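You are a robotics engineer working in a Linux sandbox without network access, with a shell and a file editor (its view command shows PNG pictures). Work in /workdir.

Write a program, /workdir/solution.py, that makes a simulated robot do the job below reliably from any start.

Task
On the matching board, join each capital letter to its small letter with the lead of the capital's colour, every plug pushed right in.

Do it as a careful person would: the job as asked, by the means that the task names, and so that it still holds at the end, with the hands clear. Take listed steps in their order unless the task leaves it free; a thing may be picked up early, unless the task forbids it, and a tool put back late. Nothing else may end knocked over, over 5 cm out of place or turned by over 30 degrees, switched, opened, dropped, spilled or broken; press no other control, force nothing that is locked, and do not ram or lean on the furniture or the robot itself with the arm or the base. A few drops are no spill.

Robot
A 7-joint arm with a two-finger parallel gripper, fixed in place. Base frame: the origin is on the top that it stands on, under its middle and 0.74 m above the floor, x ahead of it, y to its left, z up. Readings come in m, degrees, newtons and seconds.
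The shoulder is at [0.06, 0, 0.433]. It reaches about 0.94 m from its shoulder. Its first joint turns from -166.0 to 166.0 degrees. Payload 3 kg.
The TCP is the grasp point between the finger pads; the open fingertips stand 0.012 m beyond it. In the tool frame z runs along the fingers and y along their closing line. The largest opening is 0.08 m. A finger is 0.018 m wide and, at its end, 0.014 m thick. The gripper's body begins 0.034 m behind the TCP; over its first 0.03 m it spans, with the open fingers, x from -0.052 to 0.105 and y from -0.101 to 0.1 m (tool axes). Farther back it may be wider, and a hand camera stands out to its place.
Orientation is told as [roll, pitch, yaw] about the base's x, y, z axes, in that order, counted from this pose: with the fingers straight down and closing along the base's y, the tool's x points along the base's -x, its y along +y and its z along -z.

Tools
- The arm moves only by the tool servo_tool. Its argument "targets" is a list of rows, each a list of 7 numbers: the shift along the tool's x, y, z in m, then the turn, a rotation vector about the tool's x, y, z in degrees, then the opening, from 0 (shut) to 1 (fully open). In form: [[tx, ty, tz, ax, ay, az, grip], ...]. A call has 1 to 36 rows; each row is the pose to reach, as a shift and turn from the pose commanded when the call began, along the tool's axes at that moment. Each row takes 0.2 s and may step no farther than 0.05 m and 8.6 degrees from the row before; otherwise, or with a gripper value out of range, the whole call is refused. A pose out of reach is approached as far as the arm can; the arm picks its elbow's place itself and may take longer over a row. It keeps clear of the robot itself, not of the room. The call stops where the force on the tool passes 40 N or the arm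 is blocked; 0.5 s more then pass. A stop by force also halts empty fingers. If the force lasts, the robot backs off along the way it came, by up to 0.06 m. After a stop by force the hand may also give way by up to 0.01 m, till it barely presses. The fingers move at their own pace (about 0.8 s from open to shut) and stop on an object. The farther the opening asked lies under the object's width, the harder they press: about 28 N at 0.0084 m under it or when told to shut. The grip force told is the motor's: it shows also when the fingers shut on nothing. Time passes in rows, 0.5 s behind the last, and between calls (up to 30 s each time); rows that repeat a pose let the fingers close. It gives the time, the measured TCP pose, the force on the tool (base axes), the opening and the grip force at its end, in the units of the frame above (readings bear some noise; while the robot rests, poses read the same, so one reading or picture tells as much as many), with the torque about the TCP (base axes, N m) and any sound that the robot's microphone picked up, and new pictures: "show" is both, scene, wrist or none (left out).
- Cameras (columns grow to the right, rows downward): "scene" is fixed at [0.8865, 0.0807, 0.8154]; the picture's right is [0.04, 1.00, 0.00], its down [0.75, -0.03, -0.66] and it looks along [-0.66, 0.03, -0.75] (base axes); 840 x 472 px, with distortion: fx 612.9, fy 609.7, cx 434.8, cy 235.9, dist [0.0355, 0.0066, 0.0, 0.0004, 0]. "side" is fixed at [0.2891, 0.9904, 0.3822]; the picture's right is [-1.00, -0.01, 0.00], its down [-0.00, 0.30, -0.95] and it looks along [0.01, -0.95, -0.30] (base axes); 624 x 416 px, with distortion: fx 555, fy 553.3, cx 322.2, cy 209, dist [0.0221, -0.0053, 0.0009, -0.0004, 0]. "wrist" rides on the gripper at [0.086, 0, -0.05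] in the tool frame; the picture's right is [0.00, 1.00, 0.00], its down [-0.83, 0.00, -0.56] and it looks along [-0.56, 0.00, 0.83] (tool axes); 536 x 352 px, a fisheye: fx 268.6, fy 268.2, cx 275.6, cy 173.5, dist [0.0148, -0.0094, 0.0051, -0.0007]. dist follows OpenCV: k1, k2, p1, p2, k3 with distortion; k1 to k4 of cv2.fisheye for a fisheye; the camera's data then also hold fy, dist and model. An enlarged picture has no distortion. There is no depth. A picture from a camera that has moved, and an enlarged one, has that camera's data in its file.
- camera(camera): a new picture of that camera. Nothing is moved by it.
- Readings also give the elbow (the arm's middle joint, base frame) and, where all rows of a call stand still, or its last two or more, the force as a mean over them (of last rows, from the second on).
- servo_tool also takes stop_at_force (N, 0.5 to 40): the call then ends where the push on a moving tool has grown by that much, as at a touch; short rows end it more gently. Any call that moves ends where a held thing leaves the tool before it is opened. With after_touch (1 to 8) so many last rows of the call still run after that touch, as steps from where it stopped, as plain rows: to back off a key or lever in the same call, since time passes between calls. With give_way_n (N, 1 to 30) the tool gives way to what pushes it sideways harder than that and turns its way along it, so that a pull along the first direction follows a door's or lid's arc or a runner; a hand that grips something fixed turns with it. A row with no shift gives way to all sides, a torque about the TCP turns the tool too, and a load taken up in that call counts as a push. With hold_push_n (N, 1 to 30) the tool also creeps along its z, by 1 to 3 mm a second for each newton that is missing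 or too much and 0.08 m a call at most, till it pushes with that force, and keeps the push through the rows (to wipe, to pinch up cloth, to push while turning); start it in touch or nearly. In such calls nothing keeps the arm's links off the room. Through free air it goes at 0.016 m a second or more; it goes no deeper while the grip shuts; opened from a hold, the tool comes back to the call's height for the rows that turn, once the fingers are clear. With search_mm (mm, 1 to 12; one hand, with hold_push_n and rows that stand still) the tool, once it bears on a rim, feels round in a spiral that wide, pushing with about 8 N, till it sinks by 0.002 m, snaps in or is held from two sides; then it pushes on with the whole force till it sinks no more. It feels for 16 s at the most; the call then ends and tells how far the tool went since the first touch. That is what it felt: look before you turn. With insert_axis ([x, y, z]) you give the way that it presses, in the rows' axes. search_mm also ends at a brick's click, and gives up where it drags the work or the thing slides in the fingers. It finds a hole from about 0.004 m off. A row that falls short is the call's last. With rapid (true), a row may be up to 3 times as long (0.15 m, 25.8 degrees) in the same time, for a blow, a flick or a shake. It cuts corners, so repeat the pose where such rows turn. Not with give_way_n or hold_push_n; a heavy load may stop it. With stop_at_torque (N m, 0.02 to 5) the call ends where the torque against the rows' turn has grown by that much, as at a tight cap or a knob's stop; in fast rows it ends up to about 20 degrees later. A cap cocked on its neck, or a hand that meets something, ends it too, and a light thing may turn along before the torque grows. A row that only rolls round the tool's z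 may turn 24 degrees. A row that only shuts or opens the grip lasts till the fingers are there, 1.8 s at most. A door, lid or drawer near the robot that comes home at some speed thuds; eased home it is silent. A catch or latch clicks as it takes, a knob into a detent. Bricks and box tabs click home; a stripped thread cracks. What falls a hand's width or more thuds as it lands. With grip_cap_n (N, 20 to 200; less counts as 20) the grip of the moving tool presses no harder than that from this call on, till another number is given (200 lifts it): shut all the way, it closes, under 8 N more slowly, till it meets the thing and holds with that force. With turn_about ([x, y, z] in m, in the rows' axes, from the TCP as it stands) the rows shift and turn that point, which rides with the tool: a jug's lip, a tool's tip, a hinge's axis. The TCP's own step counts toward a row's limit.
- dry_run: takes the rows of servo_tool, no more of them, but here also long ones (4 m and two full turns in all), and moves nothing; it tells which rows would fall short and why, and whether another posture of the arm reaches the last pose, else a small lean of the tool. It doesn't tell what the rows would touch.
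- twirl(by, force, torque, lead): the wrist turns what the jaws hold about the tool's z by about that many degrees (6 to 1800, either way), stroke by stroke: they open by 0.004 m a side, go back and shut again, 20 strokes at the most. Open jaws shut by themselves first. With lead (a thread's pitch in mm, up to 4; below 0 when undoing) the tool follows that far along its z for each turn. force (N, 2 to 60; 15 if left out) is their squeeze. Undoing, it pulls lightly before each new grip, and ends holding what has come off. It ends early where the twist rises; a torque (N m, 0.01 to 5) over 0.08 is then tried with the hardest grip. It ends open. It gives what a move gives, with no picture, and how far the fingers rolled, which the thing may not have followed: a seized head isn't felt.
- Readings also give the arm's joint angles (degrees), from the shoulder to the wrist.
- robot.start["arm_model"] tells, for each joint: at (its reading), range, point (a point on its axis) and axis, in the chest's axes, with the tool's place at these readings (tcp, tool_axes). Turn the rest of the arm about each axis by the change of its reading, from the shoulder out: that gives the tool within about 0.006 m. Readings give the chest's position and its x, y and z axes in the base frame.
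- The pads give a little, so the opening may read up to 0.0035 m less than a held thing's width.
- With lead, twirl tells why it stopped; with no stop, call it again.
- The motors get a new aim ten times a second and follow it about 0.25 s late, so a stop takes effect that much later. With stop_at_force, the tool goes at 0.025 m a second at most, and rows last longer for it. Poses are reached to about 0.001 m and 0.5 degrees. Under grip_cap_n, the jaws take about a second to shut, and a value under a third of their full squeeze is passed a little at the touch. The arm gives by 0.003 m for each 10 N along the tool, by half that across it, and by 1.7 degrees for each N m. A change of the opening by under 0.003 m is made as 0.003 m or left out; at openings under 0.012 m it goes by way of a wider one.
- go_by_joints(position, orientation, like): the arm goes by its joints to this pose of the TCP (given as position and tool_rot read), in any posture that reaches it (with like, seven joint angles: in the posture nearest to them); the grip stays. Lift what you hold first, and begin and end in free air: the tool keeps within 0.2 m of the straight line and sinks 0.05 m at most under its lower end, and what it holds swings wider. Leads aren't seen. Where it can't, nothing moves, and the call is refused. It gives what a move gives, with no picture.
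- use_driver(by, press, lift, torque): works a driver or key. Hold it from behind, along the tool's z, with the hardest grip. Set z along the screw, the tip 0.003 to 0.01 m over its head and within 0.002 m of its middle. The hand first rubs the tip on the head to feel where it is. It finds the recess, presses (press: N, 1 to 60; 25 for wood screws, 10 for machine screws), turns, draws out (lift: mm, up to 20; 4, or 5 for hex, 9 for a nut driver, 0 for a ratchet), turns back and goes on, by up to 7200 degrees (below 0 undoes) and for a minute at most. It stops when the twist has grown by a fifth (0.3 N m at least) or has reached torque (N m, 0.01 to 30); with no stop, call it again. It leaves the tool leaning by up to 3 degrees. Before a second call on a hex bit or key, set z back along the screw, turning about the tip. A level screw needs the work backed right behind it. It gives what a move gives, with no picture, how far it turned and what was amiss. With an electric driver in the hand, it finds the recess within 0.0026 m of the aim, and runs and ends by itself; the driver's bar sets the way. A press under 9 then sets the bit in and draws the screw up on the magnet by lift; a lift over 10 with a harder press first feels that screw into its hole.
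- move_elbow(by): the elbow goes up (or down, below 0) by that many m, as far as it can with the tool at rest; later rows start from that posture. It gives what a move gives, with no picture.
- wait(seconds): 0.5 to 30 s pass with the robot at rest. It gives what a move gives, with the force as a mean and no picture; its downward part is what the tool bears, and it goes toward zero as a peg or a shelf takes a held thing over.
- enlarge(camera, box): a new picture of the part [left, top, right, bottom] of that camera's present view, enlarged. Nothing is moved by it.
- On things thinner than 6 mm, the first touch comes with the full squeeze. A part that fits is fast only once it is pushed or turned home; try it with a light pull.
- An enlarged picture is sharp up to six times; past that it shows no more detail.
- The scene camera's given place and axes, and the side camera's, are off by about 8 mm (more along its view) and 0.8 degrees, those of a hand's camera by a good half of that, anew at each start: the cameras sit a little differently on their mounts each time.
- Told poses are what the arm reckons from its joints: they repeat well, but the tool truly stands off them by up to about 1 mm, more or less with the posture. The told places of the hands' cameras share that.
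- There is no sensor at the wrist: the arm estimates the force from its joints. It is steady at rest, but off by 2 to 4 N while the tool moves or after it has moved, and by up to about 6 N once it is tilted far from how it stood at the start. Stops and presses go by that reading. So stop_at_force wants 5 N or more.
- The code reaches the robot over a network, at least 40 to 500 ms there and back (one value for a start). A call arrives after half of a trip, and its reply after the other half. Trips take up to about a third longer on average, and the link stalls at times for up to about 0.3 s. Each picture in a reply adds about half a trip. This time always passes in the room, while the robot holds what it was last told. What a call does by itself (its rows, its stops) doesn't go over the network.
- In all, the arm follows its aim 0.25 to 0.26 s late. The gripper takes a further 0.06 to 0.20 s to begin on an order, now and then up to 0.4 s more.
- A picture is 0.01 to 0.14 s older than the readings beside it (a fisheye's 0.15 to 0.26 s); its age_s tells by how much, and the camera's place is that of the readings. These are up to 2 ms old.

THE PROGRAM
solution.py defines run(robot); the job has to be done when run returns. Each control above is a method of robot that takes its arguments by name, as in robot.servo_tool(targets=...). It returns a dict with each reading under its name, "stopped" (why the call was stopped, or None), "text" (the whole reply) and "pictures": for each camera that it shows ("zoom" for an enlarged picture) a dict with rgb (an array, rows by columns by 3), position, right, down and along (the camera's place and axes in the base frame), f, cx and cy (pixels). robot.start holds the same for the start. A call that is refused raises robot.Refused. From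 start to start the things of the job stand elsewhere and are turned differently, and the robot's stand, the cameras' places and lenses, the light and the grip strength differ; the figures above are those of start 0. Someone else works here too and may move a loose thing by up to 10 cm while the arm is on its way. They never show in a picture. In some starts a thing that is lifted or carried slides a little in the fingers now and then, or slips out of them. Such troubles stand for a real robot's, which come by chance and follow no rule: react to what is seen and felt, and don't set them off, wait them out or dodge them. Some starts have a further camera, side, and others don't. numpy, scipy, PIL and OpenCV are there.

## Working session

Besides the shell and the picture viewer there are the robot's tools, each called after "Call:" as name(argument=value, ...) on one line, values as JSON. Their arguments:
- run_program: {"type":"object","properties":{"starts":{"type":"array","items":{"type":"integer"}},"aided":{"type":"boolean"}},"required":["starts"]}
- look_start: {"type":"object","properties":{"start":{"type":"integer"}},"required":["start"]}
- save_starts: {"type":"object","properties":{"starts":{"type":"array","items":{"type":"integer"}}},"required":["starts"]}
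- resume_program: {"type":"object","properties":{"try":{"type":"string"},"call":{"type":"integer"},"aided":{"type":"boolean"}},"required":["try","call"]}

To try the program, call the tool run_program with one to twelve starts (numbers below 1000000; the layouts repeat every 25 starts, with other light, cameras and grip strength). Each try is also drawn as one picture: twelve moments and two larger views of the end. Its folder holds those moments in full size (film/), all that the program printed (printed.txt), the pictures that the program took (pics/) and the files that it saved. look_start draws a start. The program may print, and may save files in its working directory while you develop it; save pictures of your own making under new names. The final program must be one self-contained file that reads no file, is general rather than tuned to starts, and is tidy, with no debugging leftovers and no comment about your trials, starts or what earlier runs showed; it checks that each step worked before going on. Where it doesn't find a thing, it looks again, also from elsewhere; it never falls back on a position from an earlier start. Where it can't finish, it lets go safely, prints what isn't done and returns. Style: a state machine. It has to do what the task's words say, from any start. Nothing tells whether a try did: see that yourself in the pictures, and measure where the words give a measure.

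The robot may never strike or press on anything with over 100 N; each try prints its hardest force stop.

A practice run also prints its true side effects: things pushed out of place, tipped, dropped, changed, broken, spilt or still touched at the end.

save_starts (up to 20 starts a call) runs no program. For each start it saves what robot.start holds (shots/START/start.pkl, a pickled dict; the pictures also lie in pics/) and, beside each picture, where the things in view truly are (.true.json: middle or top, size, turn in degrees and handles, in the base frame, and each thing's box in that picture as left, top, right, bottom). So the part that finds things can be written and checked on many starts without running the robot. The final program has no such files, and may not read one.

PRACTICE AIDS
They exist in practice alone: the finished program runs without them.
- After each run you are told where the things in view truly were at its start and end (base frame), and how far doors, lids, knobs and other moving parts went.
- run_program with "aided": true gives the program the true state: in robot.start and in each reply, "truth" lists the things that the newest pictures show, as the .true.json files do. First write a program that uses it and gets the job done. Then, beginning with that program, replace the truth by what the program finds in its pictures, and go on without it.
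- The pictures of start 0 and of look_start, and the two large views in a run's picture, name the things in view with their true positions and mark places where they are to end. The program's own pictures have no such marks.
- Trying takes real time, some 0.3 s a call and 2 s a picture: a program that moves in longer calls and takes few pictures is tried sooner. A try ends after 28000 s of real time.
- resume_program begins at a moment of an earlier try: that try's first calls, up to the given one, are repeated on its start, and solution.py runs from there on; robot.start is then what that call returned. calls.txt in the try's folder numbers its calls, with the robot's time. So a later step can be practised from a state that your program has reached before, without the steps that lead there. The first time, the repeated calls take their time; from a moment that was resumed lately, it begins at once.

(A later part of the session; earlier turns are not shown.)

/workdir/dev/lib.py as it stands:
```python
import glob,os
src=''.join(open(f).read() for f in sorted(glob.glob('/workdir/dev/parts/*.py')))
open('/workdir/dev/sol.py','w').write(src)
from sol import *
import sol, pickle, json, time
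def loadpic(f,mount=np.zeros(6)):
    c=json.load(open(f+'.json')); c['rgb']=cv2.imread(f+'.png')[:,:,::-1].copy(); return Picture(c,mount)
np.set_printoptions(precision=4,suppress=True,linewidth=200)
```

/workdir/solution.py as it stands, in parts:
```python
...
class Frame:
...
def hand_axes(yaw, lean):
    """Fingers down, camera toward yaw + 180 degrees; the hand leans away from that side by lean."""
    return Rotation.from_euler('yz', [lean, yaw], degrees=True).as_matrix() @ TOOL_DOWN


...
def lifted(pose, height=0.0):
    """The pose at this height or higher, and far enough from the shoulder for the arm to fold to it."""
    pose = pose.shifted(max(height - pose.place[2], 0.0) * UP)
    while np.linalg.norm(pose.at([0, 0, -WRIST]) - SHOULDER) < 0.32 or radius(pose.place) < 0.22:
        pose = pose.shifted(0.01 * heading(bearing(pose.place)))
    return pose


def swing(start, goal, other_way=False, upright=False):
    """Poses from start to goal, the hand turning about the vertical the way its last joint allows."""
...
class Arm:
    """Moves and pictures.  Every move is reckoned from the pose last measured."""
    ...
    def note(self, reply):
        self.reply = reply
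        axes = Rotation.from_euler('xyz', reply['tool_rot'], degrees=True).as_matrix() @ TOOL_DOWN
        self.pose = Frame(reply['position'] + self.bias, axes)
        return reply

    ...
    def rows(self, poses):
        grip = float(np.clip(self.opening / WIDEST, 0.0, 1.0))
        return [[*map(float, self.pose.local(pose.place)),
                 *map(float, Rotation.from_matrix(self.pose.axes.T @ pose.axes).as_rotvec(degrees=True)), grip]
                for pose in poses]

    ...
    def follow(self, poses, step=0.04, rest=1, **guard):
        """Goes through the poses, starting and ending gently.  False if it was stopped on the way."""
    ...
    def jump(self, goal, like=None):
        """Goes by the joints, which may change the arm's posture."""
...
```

```bash
cd /workdir; ls runs/011_start0 runs/011_start0/film; ls runs/011_start0/pics | wc -l; cat dev/t16.py; head -150 runs/011_start0/printed.txt | cut -c1-220
```

```text
runs/011_start0:
calls.txt
film
film.png
log.pkl
pics
printed.txt
solution.py

runs/011_start0/film:
00_0s.png
01_60s.png
02_112s.png
03_227s.png
04_359s.png
05_573s.png
06_790s.png
07_979s.png
08_1213s.png
09_1661s.png
10_2047s.png
11_2453s.png
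686
from lib import *
L=pickle.load(open('../runs/011_start0/log.pkl','rb')); names=['pink','yellow','green','blue']
def hand(pic):
    A=Rotation.from_matrix(np.column_stack([pic['right'],pic['down'],pic['along']])).as_matrix()@EYE.axes.T
    return Frame(np.array(pic['position'])-A@EYE.place,A)
for k,e in enumerate(L):
    if e['who']=='measure_held' and e['state'] in('align',) and e['n']<900:
        nxt=next(x for x in L[k+1:] if x.get('held') is not None)
        p=Plug(0,*nxt['held']).carried_by(hand(e['pic']))
        T=[t for t in e['truth'] if t['name']==names[e['lead']]+' plug']
        t=min(T,key=lambda t:np.linalg.norm(p.at(0.012)-t['centre'])) if T else None
        b=Board(*nxt['board']); tb=[(t['centre'],t['yaw']) for t in e['truth'] if 'board' in t['name']]
        print(e['n'],'plug',p.at(0.012),t and (t['centre'],t['tilt']),'socket',b.socket(e['socket']),tb)
#0 t0 survey 
#3 t3 study 
     board [0.3336 0.1612 0.0407] 98.2 table [-0.2   -0.47   0.575  0.65 ] [ 0.0014 -0.0031  0.0118  0.0062  0.0002  0.003 ]
#15 t18 choose 
#15 t18 seek blue>D
     near (b [0.4304 0.427  0.0058] az143 dip-0.8) (b [0.4054 0.3939 0.0053] az144 dip2.5)
#25 t32 grasp blue>D
     grasp cost 0.1 yaw -37 lean 50 open 0.023 cord False (b [0.4304 0.427  0.0058] az143 dip-0.8) -> (b [0.4299 0.4271 0.0073] az144 dip-1.6) [27.4, 50.7, 10.0, 103.6, 48.2, 56.6, 33.1]
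     #37 STOP stopped in row 7: the force on the tool changed by [0.4376, 0.4229, 0.015] F [-0.6, 0.4, -0.2]
     descend True dz 0.0004
     held True a48.5 side0.1 tip[18.1  0.2 32.7] gap 0.0106 []
#41 t56 carry blue>D
#57 t56 relay blue>D
#61 t69 let_go blue>D
#62 t70 back_off blue>D
#63 t74 seek blue>D
     near (b [0.3841 0.3813 0.0073] az-112 dip-2.3) (b [0.2577 0.5061 0.0132] az173 dip23.6)
#73 t85 grasp blue>D
     grasp cost 0.3 yaw 68 lean 50 open 0.023 cord False (b [0.3841 0.3813 0.0073] az-112 dip-2.3) -> (b [0.3841 0.3814 0.0059] az-112 dip-0.2) [43.9, 58.2, 12.4, 86.1, -20.2, 87.3, -2.1]
     #83 STOP stopped in row 8: the force on the tool changed by [0.3878, 0.3914, 0.0151] F [-0.3, -0.6, -1.8]
     descend True dz 0.0006
     held True a50.1 side-0.1 tip[17.3  0.1 35. ] gap 0.011 []
#87 t105 carry blue>D
#90 t118 align blue>D
     held True a50.1 side0.6 tip[16.9  0.6 34.6] gap 0.011 []
     held True a50.1 side0.7 tip[17.   0.6 34.6] gap 0.011 []
#96 t122 push blue>D
     #100 STOP stopped in row 8: the force on the tool changed by [0.3042, 0.2578, 0.0781] F [-2.3, -1.7, -2.3]
     held True a50.1 side0.7 tip[16.9  0.6 34.6] gap 0.011 []
     push misses 1 turn 0 tip [0.0003 0.0005 0.0116] [35.4, 31.3, 3.5, 136.0, 22.8, 50.4, -170.9]
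#102 t129 push blue>D
     #106 STOP stopped in row 8: the force on the tool changed by [0.3063, 0.2584, 0.0779] F [-1.1, -0.8, -1.1]
     held True a50.1 side0.7 tip[16.9  0.6 34.6] gap 0.011 []
     push misses 2 turn 0 tip [ 0.0001 -0.0021  0.0125] [34.9, 31.3, 3.8, 135.7, 22.4, 50.6, -170.6]
#108 t136 push blue>D
     #112 STOP stopped in row 7: the force on the tool changed by [0.3023, 0.258, 0.0779] F [-1.6, -0.6, -1.2]
     push misses 3 turn 0 tip [-0.0005  0.0024  0.0116] [34.5, 31.2, 4.4, 136.2, 22.0, 50.2, -170.8]
#113 t143 relay blue>D
     #127 STOP stopped in row 19: the arm was blocked (forearm on [0.229, 0.41, 0.0419] F [-0.4, -1.0, 0.9]
#127 t161 let_go blue>D
#128 t162 back_off blue>D
#129 t166 seek blue>D
     near (b [0.1287 0.4491 0.0031] az176 dip-4.5) (b [0.1802 0.4302 0.0067] az109 dip-4.0)
#145 t181 grasp blue>D
     grasp cost 0.0 yaw -4 lean 50 open 0.023 cord False (b [0.1287 0.4491 0.0031] az176 dip-4.5) -> (b [0.1293 0.4484 0.0068] az175 dip-0.2) [26.2, 50.0, 36.9, 127.4, 26.4, 38.0, 37.7]
     #156 STOP stopped in row 8: the force on the tool changed by [0.139, 0.4486, 0.0151] F [-2.1, -0.2, -1.4]
     descend True dz 0.0007
     held True a49.8 side-0.1 tip[17.3  0.1 34.8] gap 0.011 []
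#160 t203 carry blue>D
#176 t203 relay blue>D
#180 t216 let_go blue>D
#181 t218 back_off blue>D
#182 t222 seek blue>D
     near (b [0.1468 0.3852 0.0059] az37 dip0.1)
#192 t234 grasp blue>D
     grasp cost 0.2 yaw -143 lean 50 open 0.023 cord False (b [0.1468 0.3852 0.0059] az37 dip0.1) -> (b [0.1463 0.3851 0.0063] az37 dip0.2) [36.8, 44.7, 43.0, 152.0, -135.1, 74.4, -19.6]
     #202 STOP stopped in row 7: the force on the tool changed by [0.1385, 0.3802, 0.0149] F [-0.5, -0.4, 3.2]
     descend True dz 0.0004
     held True a50.4 side1.3 tip[17.1  1.  34.7] gap 0.011 []
#206 t257 carry blue>D
#209 t268 align blue>D
     held True a50.4 side1.8 tip[17.1  1.2 34.7] gap 0.011 []
     held True a50.4 side2.2 tip[17.1  1.4 34.7] gap 0.011 []
#215 t272 push blue>D
     #219 STOP stopped in row 10: the force on the tool changed b [0.304, 0.2578, 0.0765] F [0.0, -1.0, -1.3]
     held True a50.4 side2.1 tip[17.1  1.4 34.7] gap 0.011 []
     push misses 1 turn 0 tip [-0.0004  0.0002  0.0117] [57.6, 32.9, -16.5, 134.7, 35.6, 55.8, -182.2]
#221 t280 push blue>D
     #225 STOP stopped in row 10: the force on the tool changed b [0.3063, 0.2588, 0.0777] F [-2.2, -0.6, -2.2]
     held True a50.4 side2.0 tip[17.1  1.3 34.7] gap 0.011 []
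     push misses 2 turn 0 tip [ 0.0001 -0.0016  0.0124] [56.8, 32.7, -15.9, 134.7, 35.4, 55.4, -181.9]
#227 t287 push blue>D
     #231 STOP stopped in row 10: the force on the tool changed b [0.3012, 0.2575, 0.0772] F [-1.5, -0.7, -2.6]
     push misses 3 turn 0 tip [-0.0004  0.0015  0.0115] [56.0, 32.5, -15.0, 135.3, 35.4, 54.9, -181.9]
#232 t295 relay blue>D
     #239 STOP stopped in row 4: the arm was blocked (forearm on  [0.1828, 0.4269, 0.033] F [-1.4, -0.4, 0.4]
#239 t315 let_go blue>D
#240 t316 back_off blue>D
#241 t320 seek blue>D
     near (b [0.1769 0.4709 0.0062] az75 dip-0.0) (b [0.1806 0.4348 0.0053] az140 dip-0.2)
#257 t336 grasp blue>D
     grasp cost 1.1 yaw -28 lean 50 open 0.027 cord False (b [0.1806 0.4348 0.0053] az140 dip-0.2) -> (b [0.1803 0.4351 0.0091] az140 dip-5.9) [14.3, 49.9, 42.0, 134.5, 46.1, 24.4, 31.2]
     #267 STOP stopped in row 8: the force on the tool changed by [0.1878, 0.4296, 0.015] F [0.0, -0.7, -0.8]
     descend True dz 0.0005
     held True a44.2 side-0.4 tip[17.7 -0.  27. ] gap 0.0108 []
#271 t358 carry blue>D
#287 t358 relay blue>D
#291 t371 let_go blue>D
#292 t372 back_off blue>D
#293 t376 seek blue>D
     near (b [-0.0168  0.4315  0.006 ] az-151 dip-0.2)
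#303 t389 grasp blue>D
     grasp cost 0.0 yaw 29 lean 50 open 0.023 cord False (b [-0.0168  0.4315  0.006 ] az-151 dip-0.2) -> (b [-0.0168  0.4311  0.0066] az-151 dip-0.3) [36.9, 57.2, 43.5, 124.3, -0.7, 45.9, 48.5]
     #313 STOP stopped in row 8: the force on the tool changed by [-0.0078, 0.4375, 0.0148] F [0.1, 0.3, -2.5]
     descend True dz 0.0004
     held True a50.4 side1.0 tip[16.5  0.8 34.5] gap 0.011 []
#317 t410 carry blue>D
#320 t424 align blue>D
     held True a50.4 side1.1 tip[17.3  0.9 35.4] gap 0.011 []
     held True a50.4 side1.2 tip[17.3  0.9 35.5] gap 0.011 []
#326 t428 push blue>D
     #330 STOP stopped in row 9: the force on the tool changed by [0.3039, 0.2578, 0.0777] F [-1.4, -0.4, -1.4]
     held True a50.4 side1.3 tip[17.3  0.9 35.5] gap 0.011 []
     push misses 1 turn 0 tip [0.0002 0.0003 0.0122] [-40.2, 80.6, 64.3, 131.6, -59.4, 75.2, -113.3]
#332 t435 push blue>D
     #336 STOP stopped in row 8: the force on the tool changed by [0.3063, 0.2583, 0.0787] F [-0.8, 0.5, -1.5]
     held True a50.4 side1.2 tip[17.3  0.9 35.5] gap 0.011 []
     push misses 2 turn 0 tip [-0.0002 -0.0022  0.0119] [-40.5, 80.3, 64.1, 131.6, -59.2, 74.5, -113.7]
#338 t442 push blue>D
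     #343 heard snap [0.3047, 0.2581, 0.0617] F [-0.7, -4.8, 18.1]
     push misses 2 turn 0 tip [ 0.     -0.0004 -0.0167] [-38.0, 81.5, 60.5, 129.5, -61.1, 72.6, -114.5]
#344 t452 release blue>D
#349 t459 choose blue>D
#349 t459 seek green>C
     near (y [ 0.3297 -0.2133  0.0053] az-81 dip-3.8) (y [ 0.3706 -0.2068  0.0048] az-81 dip0.4) (g [ 0.4962 -0.1987  0.0064] az-111 dip0.0) (g [ 0.4579 -0.1836  0.0069] az-111 dip-2.8)
#359 t473 grasp green>C
     grasp cost 0.0 yaw 69 lean 50 open 0.023 cord False (g [ 0.4962 -0.1987  0.0064] az-111 dip0.0) -> (g [ 0.4964 -0.198   0.0054] az-111 dip0.5) [-51.7, 53.5, 42.3, 121.5, -89.8, 82.1, -15.2]
     #369 STOP stopped in row 8: the force on the tool changed by [0.5007, -0.1885, 0.0151] F [-1.6, -0.4, -1.4]
     descend True dz 0.0006
     held True a50.2 side-0.3 tip[16.6  0.1 34.4] gap 0.011 []
#373 t495 carry green>C
#376 t510 align green>C
     held True a50.2 side0.8 tip[16.9  0.6 34.7] gap 0.011 []
     held True a50.2 side0.6 tip[16.4  0.5 34.2] gap 0.011 []
#382 t514 push green>C
     #386 STOP stopped in row 7: the force on the tool changed by [0.3146, 0.1932, 0.0769] F [-0.8, 0.3, -2.2]
     held True a50.2 side0.7 tip[16.4  0.6 34.2] gap 0.011 []
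     push misses 1 turn 0 tip [0.0005 0.0002 0.0117] [25.4, 29.5, 5.2, 140.9, 15.5, 48.4, -172.5]
#388 t521 push green>C
     #392 STOP stopped in row 7: the force on the tool changed by [0.3159, 0.1929, 0.0771] F [-1.4, 0.2, -1.2]
     held True a50.2 side0.6 tip[16.4  0.5 34.1] gap 0.011 []
     push misses 2 turn 0 tip [ 0.     -0.0022  0.0119] [25.0, 29.6, 5.4, 140.5, 14.7, 48.7, -172.4]
#394 t528 push green>C
     #398 STOP stopped in row 9: the force on the tool changed by [0.3116, 0.1919, 0.0761] F [-1.4, -1.2, -2.0]
     push misses 3 turn 0 tip [-0.0001  0.0022  0.0119] [24.3, 29.2, 6.2, 141.5, 15.0, 47.8, -172.9]
#399 t535 relay green>C
     #405 STOP stopped in row 16: the arm was blocked (hand on so [0.1631, 0.4008, 0.0479] F [0.6, -0.2, 0.8]
#405 t552 let_go green>C
#406 t553 back_off green>C
#407 t556 seek green>C
     near (g [0.1362 0.3872 0.0072] az137 dip1.0) (g [0.1585 0.3958 0.0092] az54 dip16.5) (b [0.1734 0.5012 0.0071] az115 dip5.5)
#423 t573 grasp green>C
     grasp cost 4.2 yaw -126 lean 20 open 0.023 cord False (g [0.1585 0.3958 0.0092] az54 dip16.5) -> (g [0.1583 0.395  0.0097] az54 dip17.3) [26.9, 40.1, 37.0, 141.7, -126.6, 28.2, -55.9]
     #436 STOP stopped in row 7: the force on the tool changed by [0.1585, 0.3962, 0.0149] F [-2.0, -0.4, 3.9]
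     descend True dz 0.0005
     held True a20.3 side-0.0 tip[23.   0.2 17.9] gap 0.0113 []
#440 t599 carry green>C
#440 t599 relay green>C
#447 t624 let_go green>C
#448 t626 back_off green>C
```

View /workdir/start0/pics/000_scene.png

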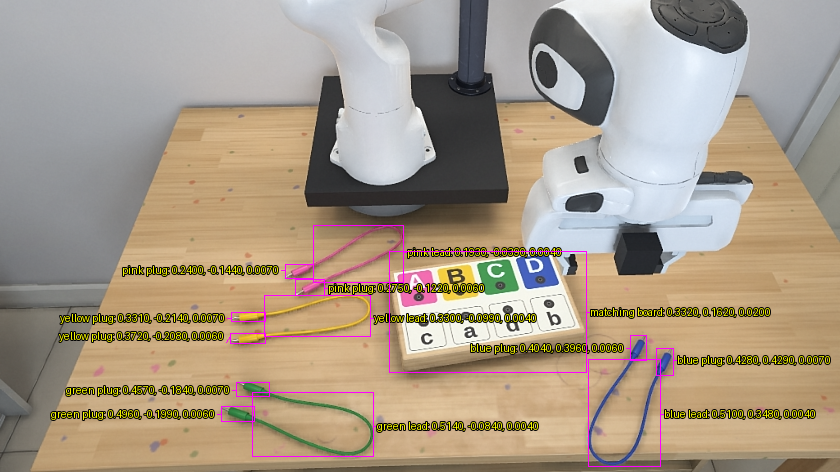

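```bash
cd /workdir/dev; python3 t16.py; ls ../runs/011_start0/pics | head -40; head -30 ../runs/011_start0/calls.txt; python3 -c "
import pickle
L=pickle.load(open('../runs/011_start0/log.pkl','rb'))
e=[x for x in L if x['who']=='measure_held'][2]
print(e['n'],e['truth'])
print(e['pic'])
"
```

```text
92 plug [0.2961 0.2529 0.1124] ([0.297, 0.254, 0.112], 8) socket [0.2957 0.2552 0.0404] [([0.332, 0.162, 0.02], 98.0)]
96 plug [0.2961 0.2558 0.0784] ([0.297, 0.257, 0.078], 8) socket [0.2961 0.2554 0.0407] [([0.332, 0.162, 0.02], 98.0)]
211 plug [0.2979 0.2561 0.1102] ([0.298, 0.257, 0.11], 1) socket [0.2954 0.2552 0.0404] [([0.332, 0.162, 0.02], 98.0)]
215 plug [0.2963 0.256  0.0791] ([0.296, 0.257, 0.079], 2) socket [0.2958 0.2554 0.0406] [([0.332, 0.162, 0.02], 98.0)]
322 plug [0.2965 0.2544 0.1098] ([0.296, 0.256, 0.11], 4) socket [0.2956 0.2554 0.0403] [([0.332, 0.162, 0.02], 98.0)]
326 plug [0.2956 0.2557 0.0789] ([0.295, 0.257, 0.079], 4) socket [0.2957 0.2554 0.0404] [([0.332, 0.162, 0.02], 98.0)]
378 plug [0.3048 0.19   0.1101] ([0.306, 0.191, 0.11], 6) socket [0.3053 0.1902 0.0405] [([0.332, 0.162, 0.02], 98.0)]
382 plug [0.3057 0.1907 0.0794] ([0.307, 0.192, 0.079], 6) socket [0.3053 0.1902 0.0405] [([0.332, 0.162, 0.02], 98.0)]
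478 plug [0.3047 0.1891 0.1122] ([0.308, 0.191, 0.113], 17) socket [0.305  0.1912 0.0407] [([0.332, 0.163, 0.02], 98.0)]
482 plug [0.3058 0.1916 0.0783] ([0.309, 0.193, 0.079], 17) socket [0.3048 0.1912 0.0405] [([0.332, 0.163, 0.02], 98.0)]
843 plug [0.3227 0.0604 0.1117] ([0.324, 0.061, 0.112], 5) socket [0.3245 0.0603 0.0402] [([0.332, 0.163, 0.02], 98.0)]
847 plug [0.3244 0.0604 0.0787] ([0.325, 0.061, 0.079], 6) socket [0.3245 0.0603 0.0403] [([0.332, 0.163, 0.02], 98.0)]
000_scene.json
000_scene.png
000_side.json
000_side.png
000_wrist.json
000_wrist.png
003_zoom.json
003_zoom.png
007_zoom.json
007_zoom.png
010_zoom.json
010_zoom.png
014_zoom.json
014_zoom.png
017_zoom.json
017_zoom.png
021_zoom.json
021_zoom.png
022_zoom.json
022_zoom.png
025_zoom.json
025_zoom.png
029_zoom.json
029_zoom.png
034_zoom.json
034_zoom.png
036_zoom.json
036_zoom.png
048_zoom.json
048_zoom.png
076_zoom.json
076_zoom.png
077_zoom.json
077_zoom.png
081_zoom.json
081_zoom.png
085_zoom.json
085_zoom.png
090_zoom.json
090_zoom.png
1 0.1 s dry_run
2 3.0 s servo_tool
3 3.1 s enlarge
4 3.5 s dry_run
5 6.5 s servo_tool
6 6.6 s enlarge
7 6.7 s dry_run
8 10.9 s servo_tool
9 11.0 s enlarge
10 11.1 s dry_run
11 14.9 s servo_tool
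12 15.0 s enlarge
13 15.1 s dry_run
14 17.7 s servo_tool
15 17.8 s enlarge
16 18.2 s dry_run
17 25.1 s servo_tool
18 25.2 s enlarge
19 25.3 s enlarge
20 26.1 s dry_run
21 29.5 s servo_tool
22 29.6 s enlarge
23 29.7 s dry_run
24 32.1 s servo_tool
25 32.1 s enlarge
26 33.3 s dry_run
27 36.7 s servo_tool
28 39.0 s servo_tool
29 39.1 s enlarge
30 40.5 s servo_tool
92 [{'name': 'pink lead', 'centre': [0.193, -0.039, 0.004], 'corners': [[0.262, -0.102, 0.006], [0.168, 0.03, 0.002], [0.138, 0.008, 0.002], [0.227, -0.124, 0.005]], 'top_z': 0.006}, {'name': 'pink plug', 'centre': [0.275, -0.122, 0.006], 'size': [0.012, 0.012, 0.052], 'yaw': 33.0, 'tilt': 90, 'foot_top_z': [-0.003, 0.014]}, {'name': 'pink plug', 'centre': [0.24, -0.144, 0.007], 'size': [0.012, 0.012, 0.052], 'yaw': 30.0, 'tilt': 93, 'foot_top_z': [-0.003, 0.016]}, {'name': 'yellow lead', 'centre': [0.33, -0.099, 0.004], 'corners': [[0.367, -0.184, 0.006], [0.333, -0.025, 0.002], [0.297, -0.033, 0.002], [0.327, -0.19, 0.005]], 'top_z': 0.006}, {'name': 'yellow plug', 'centre': [0.372, -0.208, 0.006], 'size': [0.012, 0.012, 0.052], 'yaw': 9.0, 'tilt': 90, 'foot_top_z': [-0.003, 0.014]}, {'name': 'yellow plug', 'centre': [0.331, -0.214, 0.007], 'size': [0.012, 0.012, 0.052], 'yaw': 7.0, 'tilt': 93, 'foot_top_z': [-0.003, 0.016]}, {'name': 'green lead', 'centre': [0.514, -0.084, 0.004], 'corners': [[0.554, -0.02, 0.002], [0.519, -0.01, 0.002], [0.466, -0.162, 0.005], [0.504, -0.177, 0.006]], 'top_z': 0.006}, {'name': 'green plug', 'centre': [0.496, -0.199, 0.006], 'size': [0.012, 0.012, 0.052], 'yaw': -21.0, 'tilt': 90, 'foot_top_z': [-0.003, 0.014]}, {'name': 'green plug', 'centre': [0.457, -0.184, 0.007], 'size': [0.012, 0.012, 0.052], 'yaw': -23.0, 'tilt': 93, 'foot_top_z': [-0.003, 0.016]}, {'name': 'blue lead', 'centre':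 [0.177, 0.312, 0.086], 'corners': [[0.294, 0.254, 0.135], [0.111, 0.424, 0.006], [0.111, 0.424, 0.006], [0.293, 0.254, 0.14]], 'top_z': 0.156}, {'name': 'blue plug', 'centre': [0.297, 0.254, 0.112], 'size': [0.012, 0.012, 0.052], 'yaw': 143.0, 'tilt': 8, 'foot_top_z': [0.085, 0.139]}, {'name': 'blue plug', 'centre': [0.099, 0.445, 0.006], 'size': [0.012, 0.012, 0.052], 'yaw': 29.0, 'tilt': 90, 'foot_top_z': [-0.002, 0.014]}, {'name': 'matching board', 'centre': [0.332, 0.162, 0.02], 'size': [0.28, 0.17, 0.04], 'yaw': 98.0, 'tilt': 0, 'foot_top_z': [0.0, 0.04]}]
{'position': array([0.4022, 0.2685, 0.1071]), 'right': array([ 0.1427, -0.9897,  0.0077]), 'down': array([-0.2732, -0.0319,  0.9615]), 'along': array([-0.9514, -0.1392, -0.275 ]), 'f': 791.9, 'cx': 278.6, 'cy': -84.7, 'age_s': 0.215}
```

```bash
cd /workdir/dev; cat mont.py; python3 -c "
import pickle,glob,os
L=pickle.load(open('../runs/011_start0/log.pkl','rb'))
fs=sorted(glob.glob('../runs/011_start0/pics/*_zoom.png'),key=lambda f:int(os.path.basename(f).split('_')[0]))
P=[e for e in L if 'pic' in e]
print(len(fs),len(P))
sel=[]
for f,e in zip(fs,P):
    if e['who']=='measure_held' and e['n']<900: print(e['n'],e['state'],f)
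"
```

```text
import sys,cv2,numpy as np
# usage: mont.py out cols height files...
out,cols,h=sys.argv[1],int(sys.argv[2]),int(sys.argv[3])
ims=[]
for f in sys.argv[4:]:
    im=cv2.imread(f); s=h/im.shape[0]; im=cv2.resize(im,None,fx=s,fy=s,interpolation=cv2.INTER_AREA if s<1 else cv2.INTER_CUBIC)[:h]
    cv2.putText(im,f.split('/')[-1][:-4],(4,14),0,0.45,(0,0,255),1); ims.append(im)
rows=[np.hstack(ims[i:i+cols]) for i in range(0,len(ims),cols)]
W=max(r.shape[1] for r in rows)
cv2.imwrite(out,np.vstack([np.pad(r,((0,0),(0,W-r.shape[1]),(0,0))) for r in rows]),[1,90])
340 340
41 grasp ../runs/011_start0/pics/048_zoom.png
87 grasp ../runs/011_start0/pics/102_zoom.png
92 align ../runs/011_start0/pics/109_zoom.png
96 align ../runs/011_start0/pics/113_zoom.png
102 push ../runs/011_start0/pics/120_zoom.png
108 push ../runs/011_start0/pics/127_zoom.png
160 grasp ../runs/011_start0/pics/186_zoom.png
206 grasp ../runs/011_start0/pics/236_zoom.png
211 align ../runs/011_start0/pics/242_zoom.png
215 align ../runs/011_start0/pics/246_zoom.png
221 push ../runs/011_start0/pics/252_zoom.png
227 push ../runs/011_start0/pics/259_zoom.png
271 grasp ../runs/011_start0/pics/306_zoom.png
317 grasp ../runs/011_start0/pics/355_zoom.png
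322 align ../runs/011_start0/pics/360_zoom.png
326 align ../runs/011_start0/pics/365_zoom.png
332 push ../runs/011_start0/pics/371_zoom.png
338 push ../runs/011_start0/pics/377_zoom.png
373 grasp ../runs/011_start0/pics/414_zoom.png
378 align ../runs/011_start0/pics/420_zoom.png
382 align ../runs/011_start0/pics/424_zoom.png
388 push ../runs/011_start0/pics/430_zoom.png
394 push ../runs/011_start0/pics/436_zoom.png
440 grasp ../runs/011_start0/pics/484_zoom.png
473 grasp ../runs/011_start0/pics/519_zoom.png
478 align ../runs/011_start0/pics/525_zoom.png
482 align ../runs/011_start0/pics/529_zoom.png
523 grasp ../runs/011_start0/pics/571_zoom.png
553 grasp ../runs/011_start0/pics/603_zoom.png
694 grasp ../runs/011_start0/pics/745_zoom.png
838 grasp ../runs/011_start0/pics/890_zoom.png
843 align ../runs/011_start0/pics/895_zoom.png
847 align ../runs/011_start0/pics/899_zoom.png
853 push ../runs/011_start0/pics/905_zoom.png
859 push ../runs/011_start0/pics/912_zoom.png
895 grasp ../runs/011_start0/pics/949_zoom.png
```

```bash
cd /workdir/runs/011_start0/pics; python3 ../../../dev/mont.py /workdir/v/a.jpg 4 400 102_zoom.png 109_zoom.png 113_zoom.png 112_zoom.png 519_zoom.png 525_zoom.png 529_zoom.png 524_zoom.png
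```

```text
(no output)
```

View /workdir/v/a.jpg

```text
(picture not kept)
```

```bash
cd /workdir/dev; python3 -c "
import pickle,numpy as np
s=pickle.load(open('../shots/0/start.pkl','rb'))
print(s['arm_model']); print([k for k in s])
s=pickle.load(open('../shots/7/start.pkl','rb'))
print(s['arm_model'], s['chest position'], s['chest axes'], s['joint angles'])
"
cat > x1.py <<'EOF'

def run(robot):
    import time, pickle
    log=[]
    class Spy:
        def __getattr__(s,n):
            v=getattr(robot,n)
            if n in('start','Refused'): return v
            def call(**kw):
                t=time.time(); r=v(**kw); log.append((n,kw,{k:x for k,x in r.items() if k!='pictures'},time.time()-t)); return r
            return call
    arm=Arm(Spy())
    log.append(('start',{}, {k:x for k,x in robot.start.items() if k!='pictures'},0))
    def P(x,y,z,yaw,lean): return Frame(np.array([x,y,z]),hand_axes(yaw,lean))
    def q(): return arm.reply['joint angles'], arm.reply['clock']
    seq=[P(.4,.2,.3,0,0),P(.4,-.2,.25,60,50),P(.4,-.2,.44,60,50),P(.3,.3,.3,190,-40),P(.2,.42,.25,30,50),P(.4,0,.3,0,30),P(.45,.1,.25,170,50),P(.3,-.2,.3,0,0)]
    for g in seq:
        path=swing(arm.pose,g)
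        r=arm.robot.dry_run(targets=arm.rows(path)); print(r['text'][:400].replace('\n','|'), [k for k in r])
        for p in path: arm.follow([p],rest=1)
        print('servo',q())
        arm.follow([arm.pose],rest=10); print('rest',q())
    r=arm.note(arm.robot.move_elbow(by=0.5)); print(r['text'][:600], q())
    for like in ([-30,20,0,130,0,40,-30],[-60,30,40,130,-20,40,-30],[-50,30,30,130,-20,40,-30],[0,30,-40,130,20,40,-30]):
        print(arm.jump(P(.3,-.2,.3,0,0),like), q(), like)
    print(arm.reply['text'][:700])
    print(arm.jump(P(.32,-.18,.3,10,10),arm.reply['joint angles']), q())
    print(arm.jump(P(.3,.3,.3,190,-40),[40,20,0,130,0,70,-160]), q())
    r=arm.note(arm.robot.move_elbow(by=0.5)); print(q(), r['position'], r['tool_rot'])
    r=arm.note(arm.robot.move_elbow(by=-0.05)); print(q(), r['position'], r['tool_rot'])
    r=arm.note(arm.robot.move_elbow(by=0.5)); print(q(), r['position'], r['tool_rot'])
    for z in (0.15,0.1):
        try: r=arm.note(arm.robot.go_by_joints(position=[0.42,-0.3,z],orientation=[0,50,0],like=[-40,50,0,110,0,60,-30])); print(q(), r['position'])
        except robot.Refused as e: print('refused',e)
    arm.follow([lifted(arm.pose,0.3)])
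    pickle.dump(log,open('log.pkl','wb'))
EOF
cat parts/*.py x1.py > ../solution.py
```

```text
{'at': [31.9, 1.68, 0.43, 133.71, -0.02, 44.62, 32.34], 'range': [[-164.0, 164.0], [-99.0, 99.0], [-164.0, 164.0], [6.0, 174.0], [-164.0, 164.0], [-33.0, 179.0], [-209.0, 119.0]], 'point': [[0.06, 0.0, 0.0], [0.06, 0.0, 0.0], [0.0679, 0.0049, 0.3159], [0.1376, 0.049, 0.3135], [0.415, 0.2247, 0.098], [0.415, 0.2247, 0.098], [0.4894, 0.2718, -0.009]], 'axis': [[0.0, 0.0, 1.0], [-0.5285, 0.849, 0.0], [0.0249, 0.0155, 0.9996], [-0.5348, 0.845, 0.0002], [0.5933, 0.3757, -0.7119], [-0.535, 0.8448, 0.0], [-0.0001, -0.0001, -1.0]], 'slides': [False, False, False, False, False, False, False], 'tcp': [0.4893, 0.2718, -0.109], 'tool_axes': [[-1.0, -0.0002, 0.0001], [-0.0002, 1.0, -0.0001], [-0.0001, -0.0001, -1.0]]}
['stopped', 'text', 'clock', 'position', 'tool_rot', 'wrist_force', 'ft_torque', 'finger_gap', 'finger_force', 'joint angles', 'elbow', 'chest position', 'chest axes', 'pictures', 'arm_model']
{'at': [3.69, -23.51, 2.29, 156.14, 1.18, 47.47, 4.93], 'range': [[-164.0, 164.0], [-99.0, 99.0], [-164.0, 164.0], [6.0, 174.0], [-164.0, 164.0], [-33.0, 179.0], [-209.0, 119.0]], 'point': [[0.06, 0.0, 0.0], [0.06, 0.0, 0.0], [-0.0658, -0.0081, 0.2898], [0.0094, 0.0, 0.3227], [0.3464, 0.031, 0.1233], [0.3464, 0.031, 0.1233], [0.4339, 0.0386, 0.0161]], 'axis': [[0.0, 0.0, 1.0], [-0.0644, 0.9979, 0.0], [-0.3981, -0.0257, 0.917], [-0.1009, 0.9948, -0.0159], [0.733, 0.0635, -0.6773], [-0.087, 0.9962, -0.0007], [-0.0017, -0.0009, -1.0]], 'slides': [False, False, False, False, False, False, False], 'tcp': [0.4337, 0.0385, -0.0839], 'tool_axes': [[-1.0, -0.0011, 0.0017], [-0.0011, 1.0, -0.0009], [-0.0017, -0.0009, -1.0]]} [-0.0, -0.0002, 0.433] [[1.0, -0.0002, 0.0], [0.0002, 1.0, 0.0], [0.0,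 0.0, 1.0]] [3.7, -23.5, 2.3, 156.1, 1.2, 47.5, 4.9]
```

Call:
run_program(starts=[0])

```text
start 0: the program crashed; ended at 94 s after 59 calls; force stops 0; side effects: none; picture: runs/012_start0/film.png
truly, at the start (base frame, m): pink lead middle [0.193, -0.039, 0.004]; pink plug middle [0.275, -0.122, 0.006], turned 33.0 degrees; pink plug middle [0.24, -0.144, 0.007], turned 30.0 degrees; yellow lead middle [0.33, -0.099, 0.004]; yellow plug middle [0.372, -0.208, 0.006], turned 9.0 degrees; yellow plug middle [0.331, -0.214, 0.007], turned 7.0 degrees; green lead middle [0.514, -0.084, 0.004]; green plug middle [0.496, -0.199, 0.006], turned -21.0 degrees; green plug middle [0.457, -0.184, 0.007], turned -23.0 degrees; blue lead middle [0.51, 0.348, 0.004]; blue plug middle [0.404, 0.396, 0.006], turned -126.0 degrees; blue plug middle [0.428, 0.429, 0.007], turned -128.0 degrees; matching board middle [0.332, 0.162, 0.02], turned 98.0 degrees
truly, at the end (base frame, m): pink lead middle [0.193, -0.039, 0.004]; pink plug middle [0.275, -0.122, 0.006], turned 33.0 degrees; pink plug middle [0.24, -0.144, 0.007], turned 30.0 degrees; yellow lead middle [0.33, -0.099, 0.004]; yellow plug middle [0.372, -0.208, 0.006], turned 9.0 degrees; yellow plug middle [0.331, -0.214, 0.007], turned 7.0 degrees; green lead middle [0.514, -0.084, 0.004]; green plug middle [0.496, -0.199, 0.006], turned -21.0 degrees; green plug middle [0.457, -0.184, 0.007], turned -23.0 degrees; blue lead middle [0.51, 0.348, 0.004]; blue plug middle [0.404, 0.396, 0.006], turned -126.0 degrees; blue plug middle [0.428, 0.429, 0.007], turned -128.0 degrees
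every row is in reach ['stopped', 'text', 'every row is in reach', 'pictures']
servo ([30.6, -13.7, -0.2, 155.8, -0.1, 37.9, 30.5], 3.9)
rest ([30.6, -13.6, -0.1, 155.7, -0.1, 37.9, 30.5], 6.7)
every row is in reach ['stopped', 'text', 'every row is in reach', 'pictures']
servo ([10.0, 5.7, -23.1, 146.6, -53.7, 60.9, -31.9], 13.6)
rest ([10.0, 5.7, -23.1, 146.6, -53.7, 60.9, -31.9], 16.4)
every row is in reach ['stopped', 'text', 'every row is in reach', 'pictures']
servo ([14.0, -19.1, -21.7, 140.8, -51.1, 87.5, -47.8], 21.2)
rest ([14.0, -19.1, -21.8, 140.8, -50.9, 87.4, -48.1], 23.9)
every row is in reach ['stopped', 'text', 'every row is in reach', 'pictures']
servo ([110.8, 11.3, -70.2, 133.5, 28.2, 82.0, -166.7], 35.8)
rest ([110.9, 11.1, -70.1, 133.6, 28.2, 81.9, -166.5], 38.6)
every row is in reach ['stopped', 'text', 'every row is in reach', 'pictures']
servo ([83.1, 25.6, -23.1, 116.1, 30.3, 89.1, 13.1], 51.7)
rest ([83.1, 25.5, -23.1, 116.1, 30.3, 89.0, 13.1], 54.5)
every row is in reach ['stopped', 'text', 'every row is in reach', 'pictures']
servo ([55.3, -10.3, -55.3, 144.1, -7.5, 71.9, 6.7], 61.4)
rest ([55.3, -10.3, -55.3, 144.1, -7.5, 71.9, 6.7], 64.1)
every row is in reach ['stopped', 'text', 'every row is in reach', 'pictures']
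servo ([65.9, -9.6, -50.7, 161.4, -132.6, 34.0, -30.9], 76.0)
rest ([65.9, -9.6, -50.7, 161.4, -132.5, 34.0, -30.9], 78.8)
every row is in reach ['stopped', 'text', 'every row is in reach', 'pictures']
servo ([11.2, -49.9, -59.9, 166.0, -51.5, 57.7, -2.7], 90.7)
rest ([11.2, -49.9, -59.9, 166.0, -51.5, 57.7, -2.7], 93.5)
Traceback (most recent call last):
  File "solution.py", line 1429, in run
    r=arm.note(arm.robot.move_elbow(by=0.5)); print(r['text'][:600], q())
               ~~~~~~~~~~~~~~~~~~~~^^^^^^^^
  File "solution.py", line 1416, in call
    t=time.time(); r=v(**kw); log.append((n,kw,{k:x for k,x in r.items() if k!='pictures'},time.time()-t)); return r
                     ~^^^^^^
Refused: 0.5 is not a number from -0.4 to 0.4
```

```bash
cd /workdir/dev; sed -i 's/by=0.5/by=0.4/g' x1.py; cat parts/*.py x1.py > ../solution.py
```

```text
(no output)
```

Call:
run_program(starts=[0], aided=true)

```text
start 0: the program ran to its end; ended at 115 s after 71 calls; force stops 0; side effects: none; picture: runs/013_start0/film.png
truly, at the start (base frame, m): pink lead middle [0.193, -0.039, 0.004]; pink plug middle [0.275, -0.122, 0.006], turned 33.0 degrees; pink plug middle [0.24, -0.144, 0.007], turned 30.0 degrees; yellow lead middle [0.33, -0.099, 0.004]; yellow plug middle [0.372, -0.208, 0.006], turned 9.0 degrees; yellow plug middle [0.331, -0.214, 0.007], turned 7.0 degrees; green lead middle [0.514, -0.084, 0.004]; green plug middle [0.496, -0.199, 0.006], turned -21.0 degrees; green plug middle [0.457, -0.184, 0.007], turned -23.0 degrees; blue lead middle [0.51, 0.348, 0.004]; blue plug middle [0.404, 0.396, 0.006], turned -126.0 degrees; blue plug middle [0.428, 0.429, 0.007], turned -128.0 degrees; matching board middle [0.332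, 0.162, 0.02], turned 98.0 degrees
truly, at the end (base frame, m): pink lead middle [0.193, -0.039, 0.004]; pink plug middle [0.275, -0.122, 0.006], turned 33.0 degrees; pink plug middle [0.24, -0.144, 0.007], turned 30.0 degrees; yellow lead middle [0.33, -0.099, 0.004]; yellow plug middle [0.372, -0.208, 0.006], turned 9.0 degrees; yellow plug middle [0.331, -0.214, 0.007], turned 7.0 degrees; green lead middle [0.514, -0.084, 0.004]; green plug middle [0.496, -0.199, 0.006], turned -21.0 degrees; green plug middle [0.457, -0.184, 0.007], turned -23.0 degrees; blue lead middle [0.51, 0.348, 0.004]; blue plug middle [0.404, 0.396, 0.006], turned -126.0 degrees; blue plug middle [0.428, 0.429, 0.007], turned -128.0 degrees
.9], 51.7)
rest ([85.1, 25.9, -25.6, 116.1, 31.4, 89.7, 12.9], 54.5)
every row is in reach ['stopped', 'text', 'every row is in reach', 'truth', 'pictures']
servo ([56.7, -10.4, -56.4, 143.9, -7.9, 72.4, 7.3], 61.4)
rest ([56.7, -10.4, -56.5, 143.9, -7.8, 72.4, 7.2], 64.1)
every row is in reach ['stopped', 'text', 'every row is in reach', 'truth', 'pictures']
servo ([66.5, -9.3, -51.2, 161.5, -133.6, 34.4, -30.0], 76.0)
rest ([66.5, -9.3, -51.2, 161.5, -133.5, 34.4, -30.0], 78.8)
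every row is in reach ['stopped', 'text', 'every row is in reach', 'truth', 'pictures']
servo ([11.8, -50.5, -60.5, 166.0, -52.2, 58.4, -2.6], 90.7)
rest ([11.9, -50.5, -60.5, 166.0, -52.2, 58.4, -2.6], 93.5)
clock: 95.0
position: [0.2993, -0.1992, 0.2995]
tool_rot: [0.0, 0.1, 0.2]
wrist_force: [-1.9, -1.1, -0.8]
ft_torque: [0.15, -0.2, 0.13]
finger_gap: 0.08
finger_force: 0.1
joint angles: [-18.0, -32.4, -26.4, 169.3, -20.9, 42.3, -25.2]
elbow: [-0.0529, -0.002, 0.7399]
out of reach, approached as far as the arm can: row 1
chest position: [0.0002, -0.0001, 0.4329]
chest axes: [[1.0, 0.0, 0.0], [0.0, 1.0, 0.0], [0.0, 0.0, 1.0]] ([-18.0, -32.4, -26.4, 169.3, -20.9, 42.3, -25.2], 95.0)
True ([-39.6, -29.8, -0.1, 169.8, -0.3, 40.0, -39.7], 96.6) [-30, 20, 0, 130, 0, 40, -30]
True ([-39.5, -29.8, -0.2, 169.8, -0.4, 40.0, -39.7], 97.3) [-60, 30, 40, 130, -20, 40, -30]
True ([-39.5, -29.8, -0.2, 169.8, -0.4, 40.0, -39.7], 98.1) [-50, 30, 30, 130, -20, 40, -30]
True ([-39.5, -29.8, -0.2, 169.8, -0.4, 40.0, -39.7], 98.9) [0, 30, -40, 130, 20, 40, -30]
clock: 98.9
position: [0.3004, -0.1999, 0.3001]
tool_rot: [-0.1, 0.1, 0.2]
wrist_force: [-1.0, -2.0, -1.2]
ft_torque: [0.15, -0.2, 0.09]
finger_gap: 0.08
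finger_force: 0.1
joint angles: [-39.5, -29.8, -0.2, 169.8, -0.4, 40.0, -39.7]
elbow: [-0.0061, 0.0538, 0.7479]
chest position: [0.0002, -0.0001, 0.4329]
chest axes: [[1.0, 0.0, 0.0], [0.0, 1.0, 0.0], [0.0, 0.0, 1.0]]
True ([-37.4, -24.8, 6.1, 164.3, -5.8, 47.8, -37.8], 99.8)
True ([25.7, 4.0, 16.2, 134.4, 19.4, 77.6, -158.1], 103.4)
([25.6, 4.0, 16.2, 134.4, 19.4, 77.7, -158.1], 104.3) [0.2999, 0.3001, 0.3003] [0.0, -39.9, -170.1]
([-41.0, 33.1, 84.6, 135.0, -7.5, 74.6, -133.4], 106.7) [0.3002, 0.2998, 0.3004] [0.0, -39.9, -170.1]
([-25.4, 9.9, 67.8, 134.8, 12.8, 75.6, -152.1], 108.2) [0.2998, 0.3001, 0.3001] [0.0, -39.9, -170.0]
([-23.5, 39.3, -7.7, 108.6, -19.2, 77.8, -19.2], 112.0) [0.4201, -0.3005, 0.1498]
([-22.6, 46.1, -8.7, 106.0, -18.0, 73.8, -18.9], 113.0) [0.42, -0.3007, 0.0996]
```

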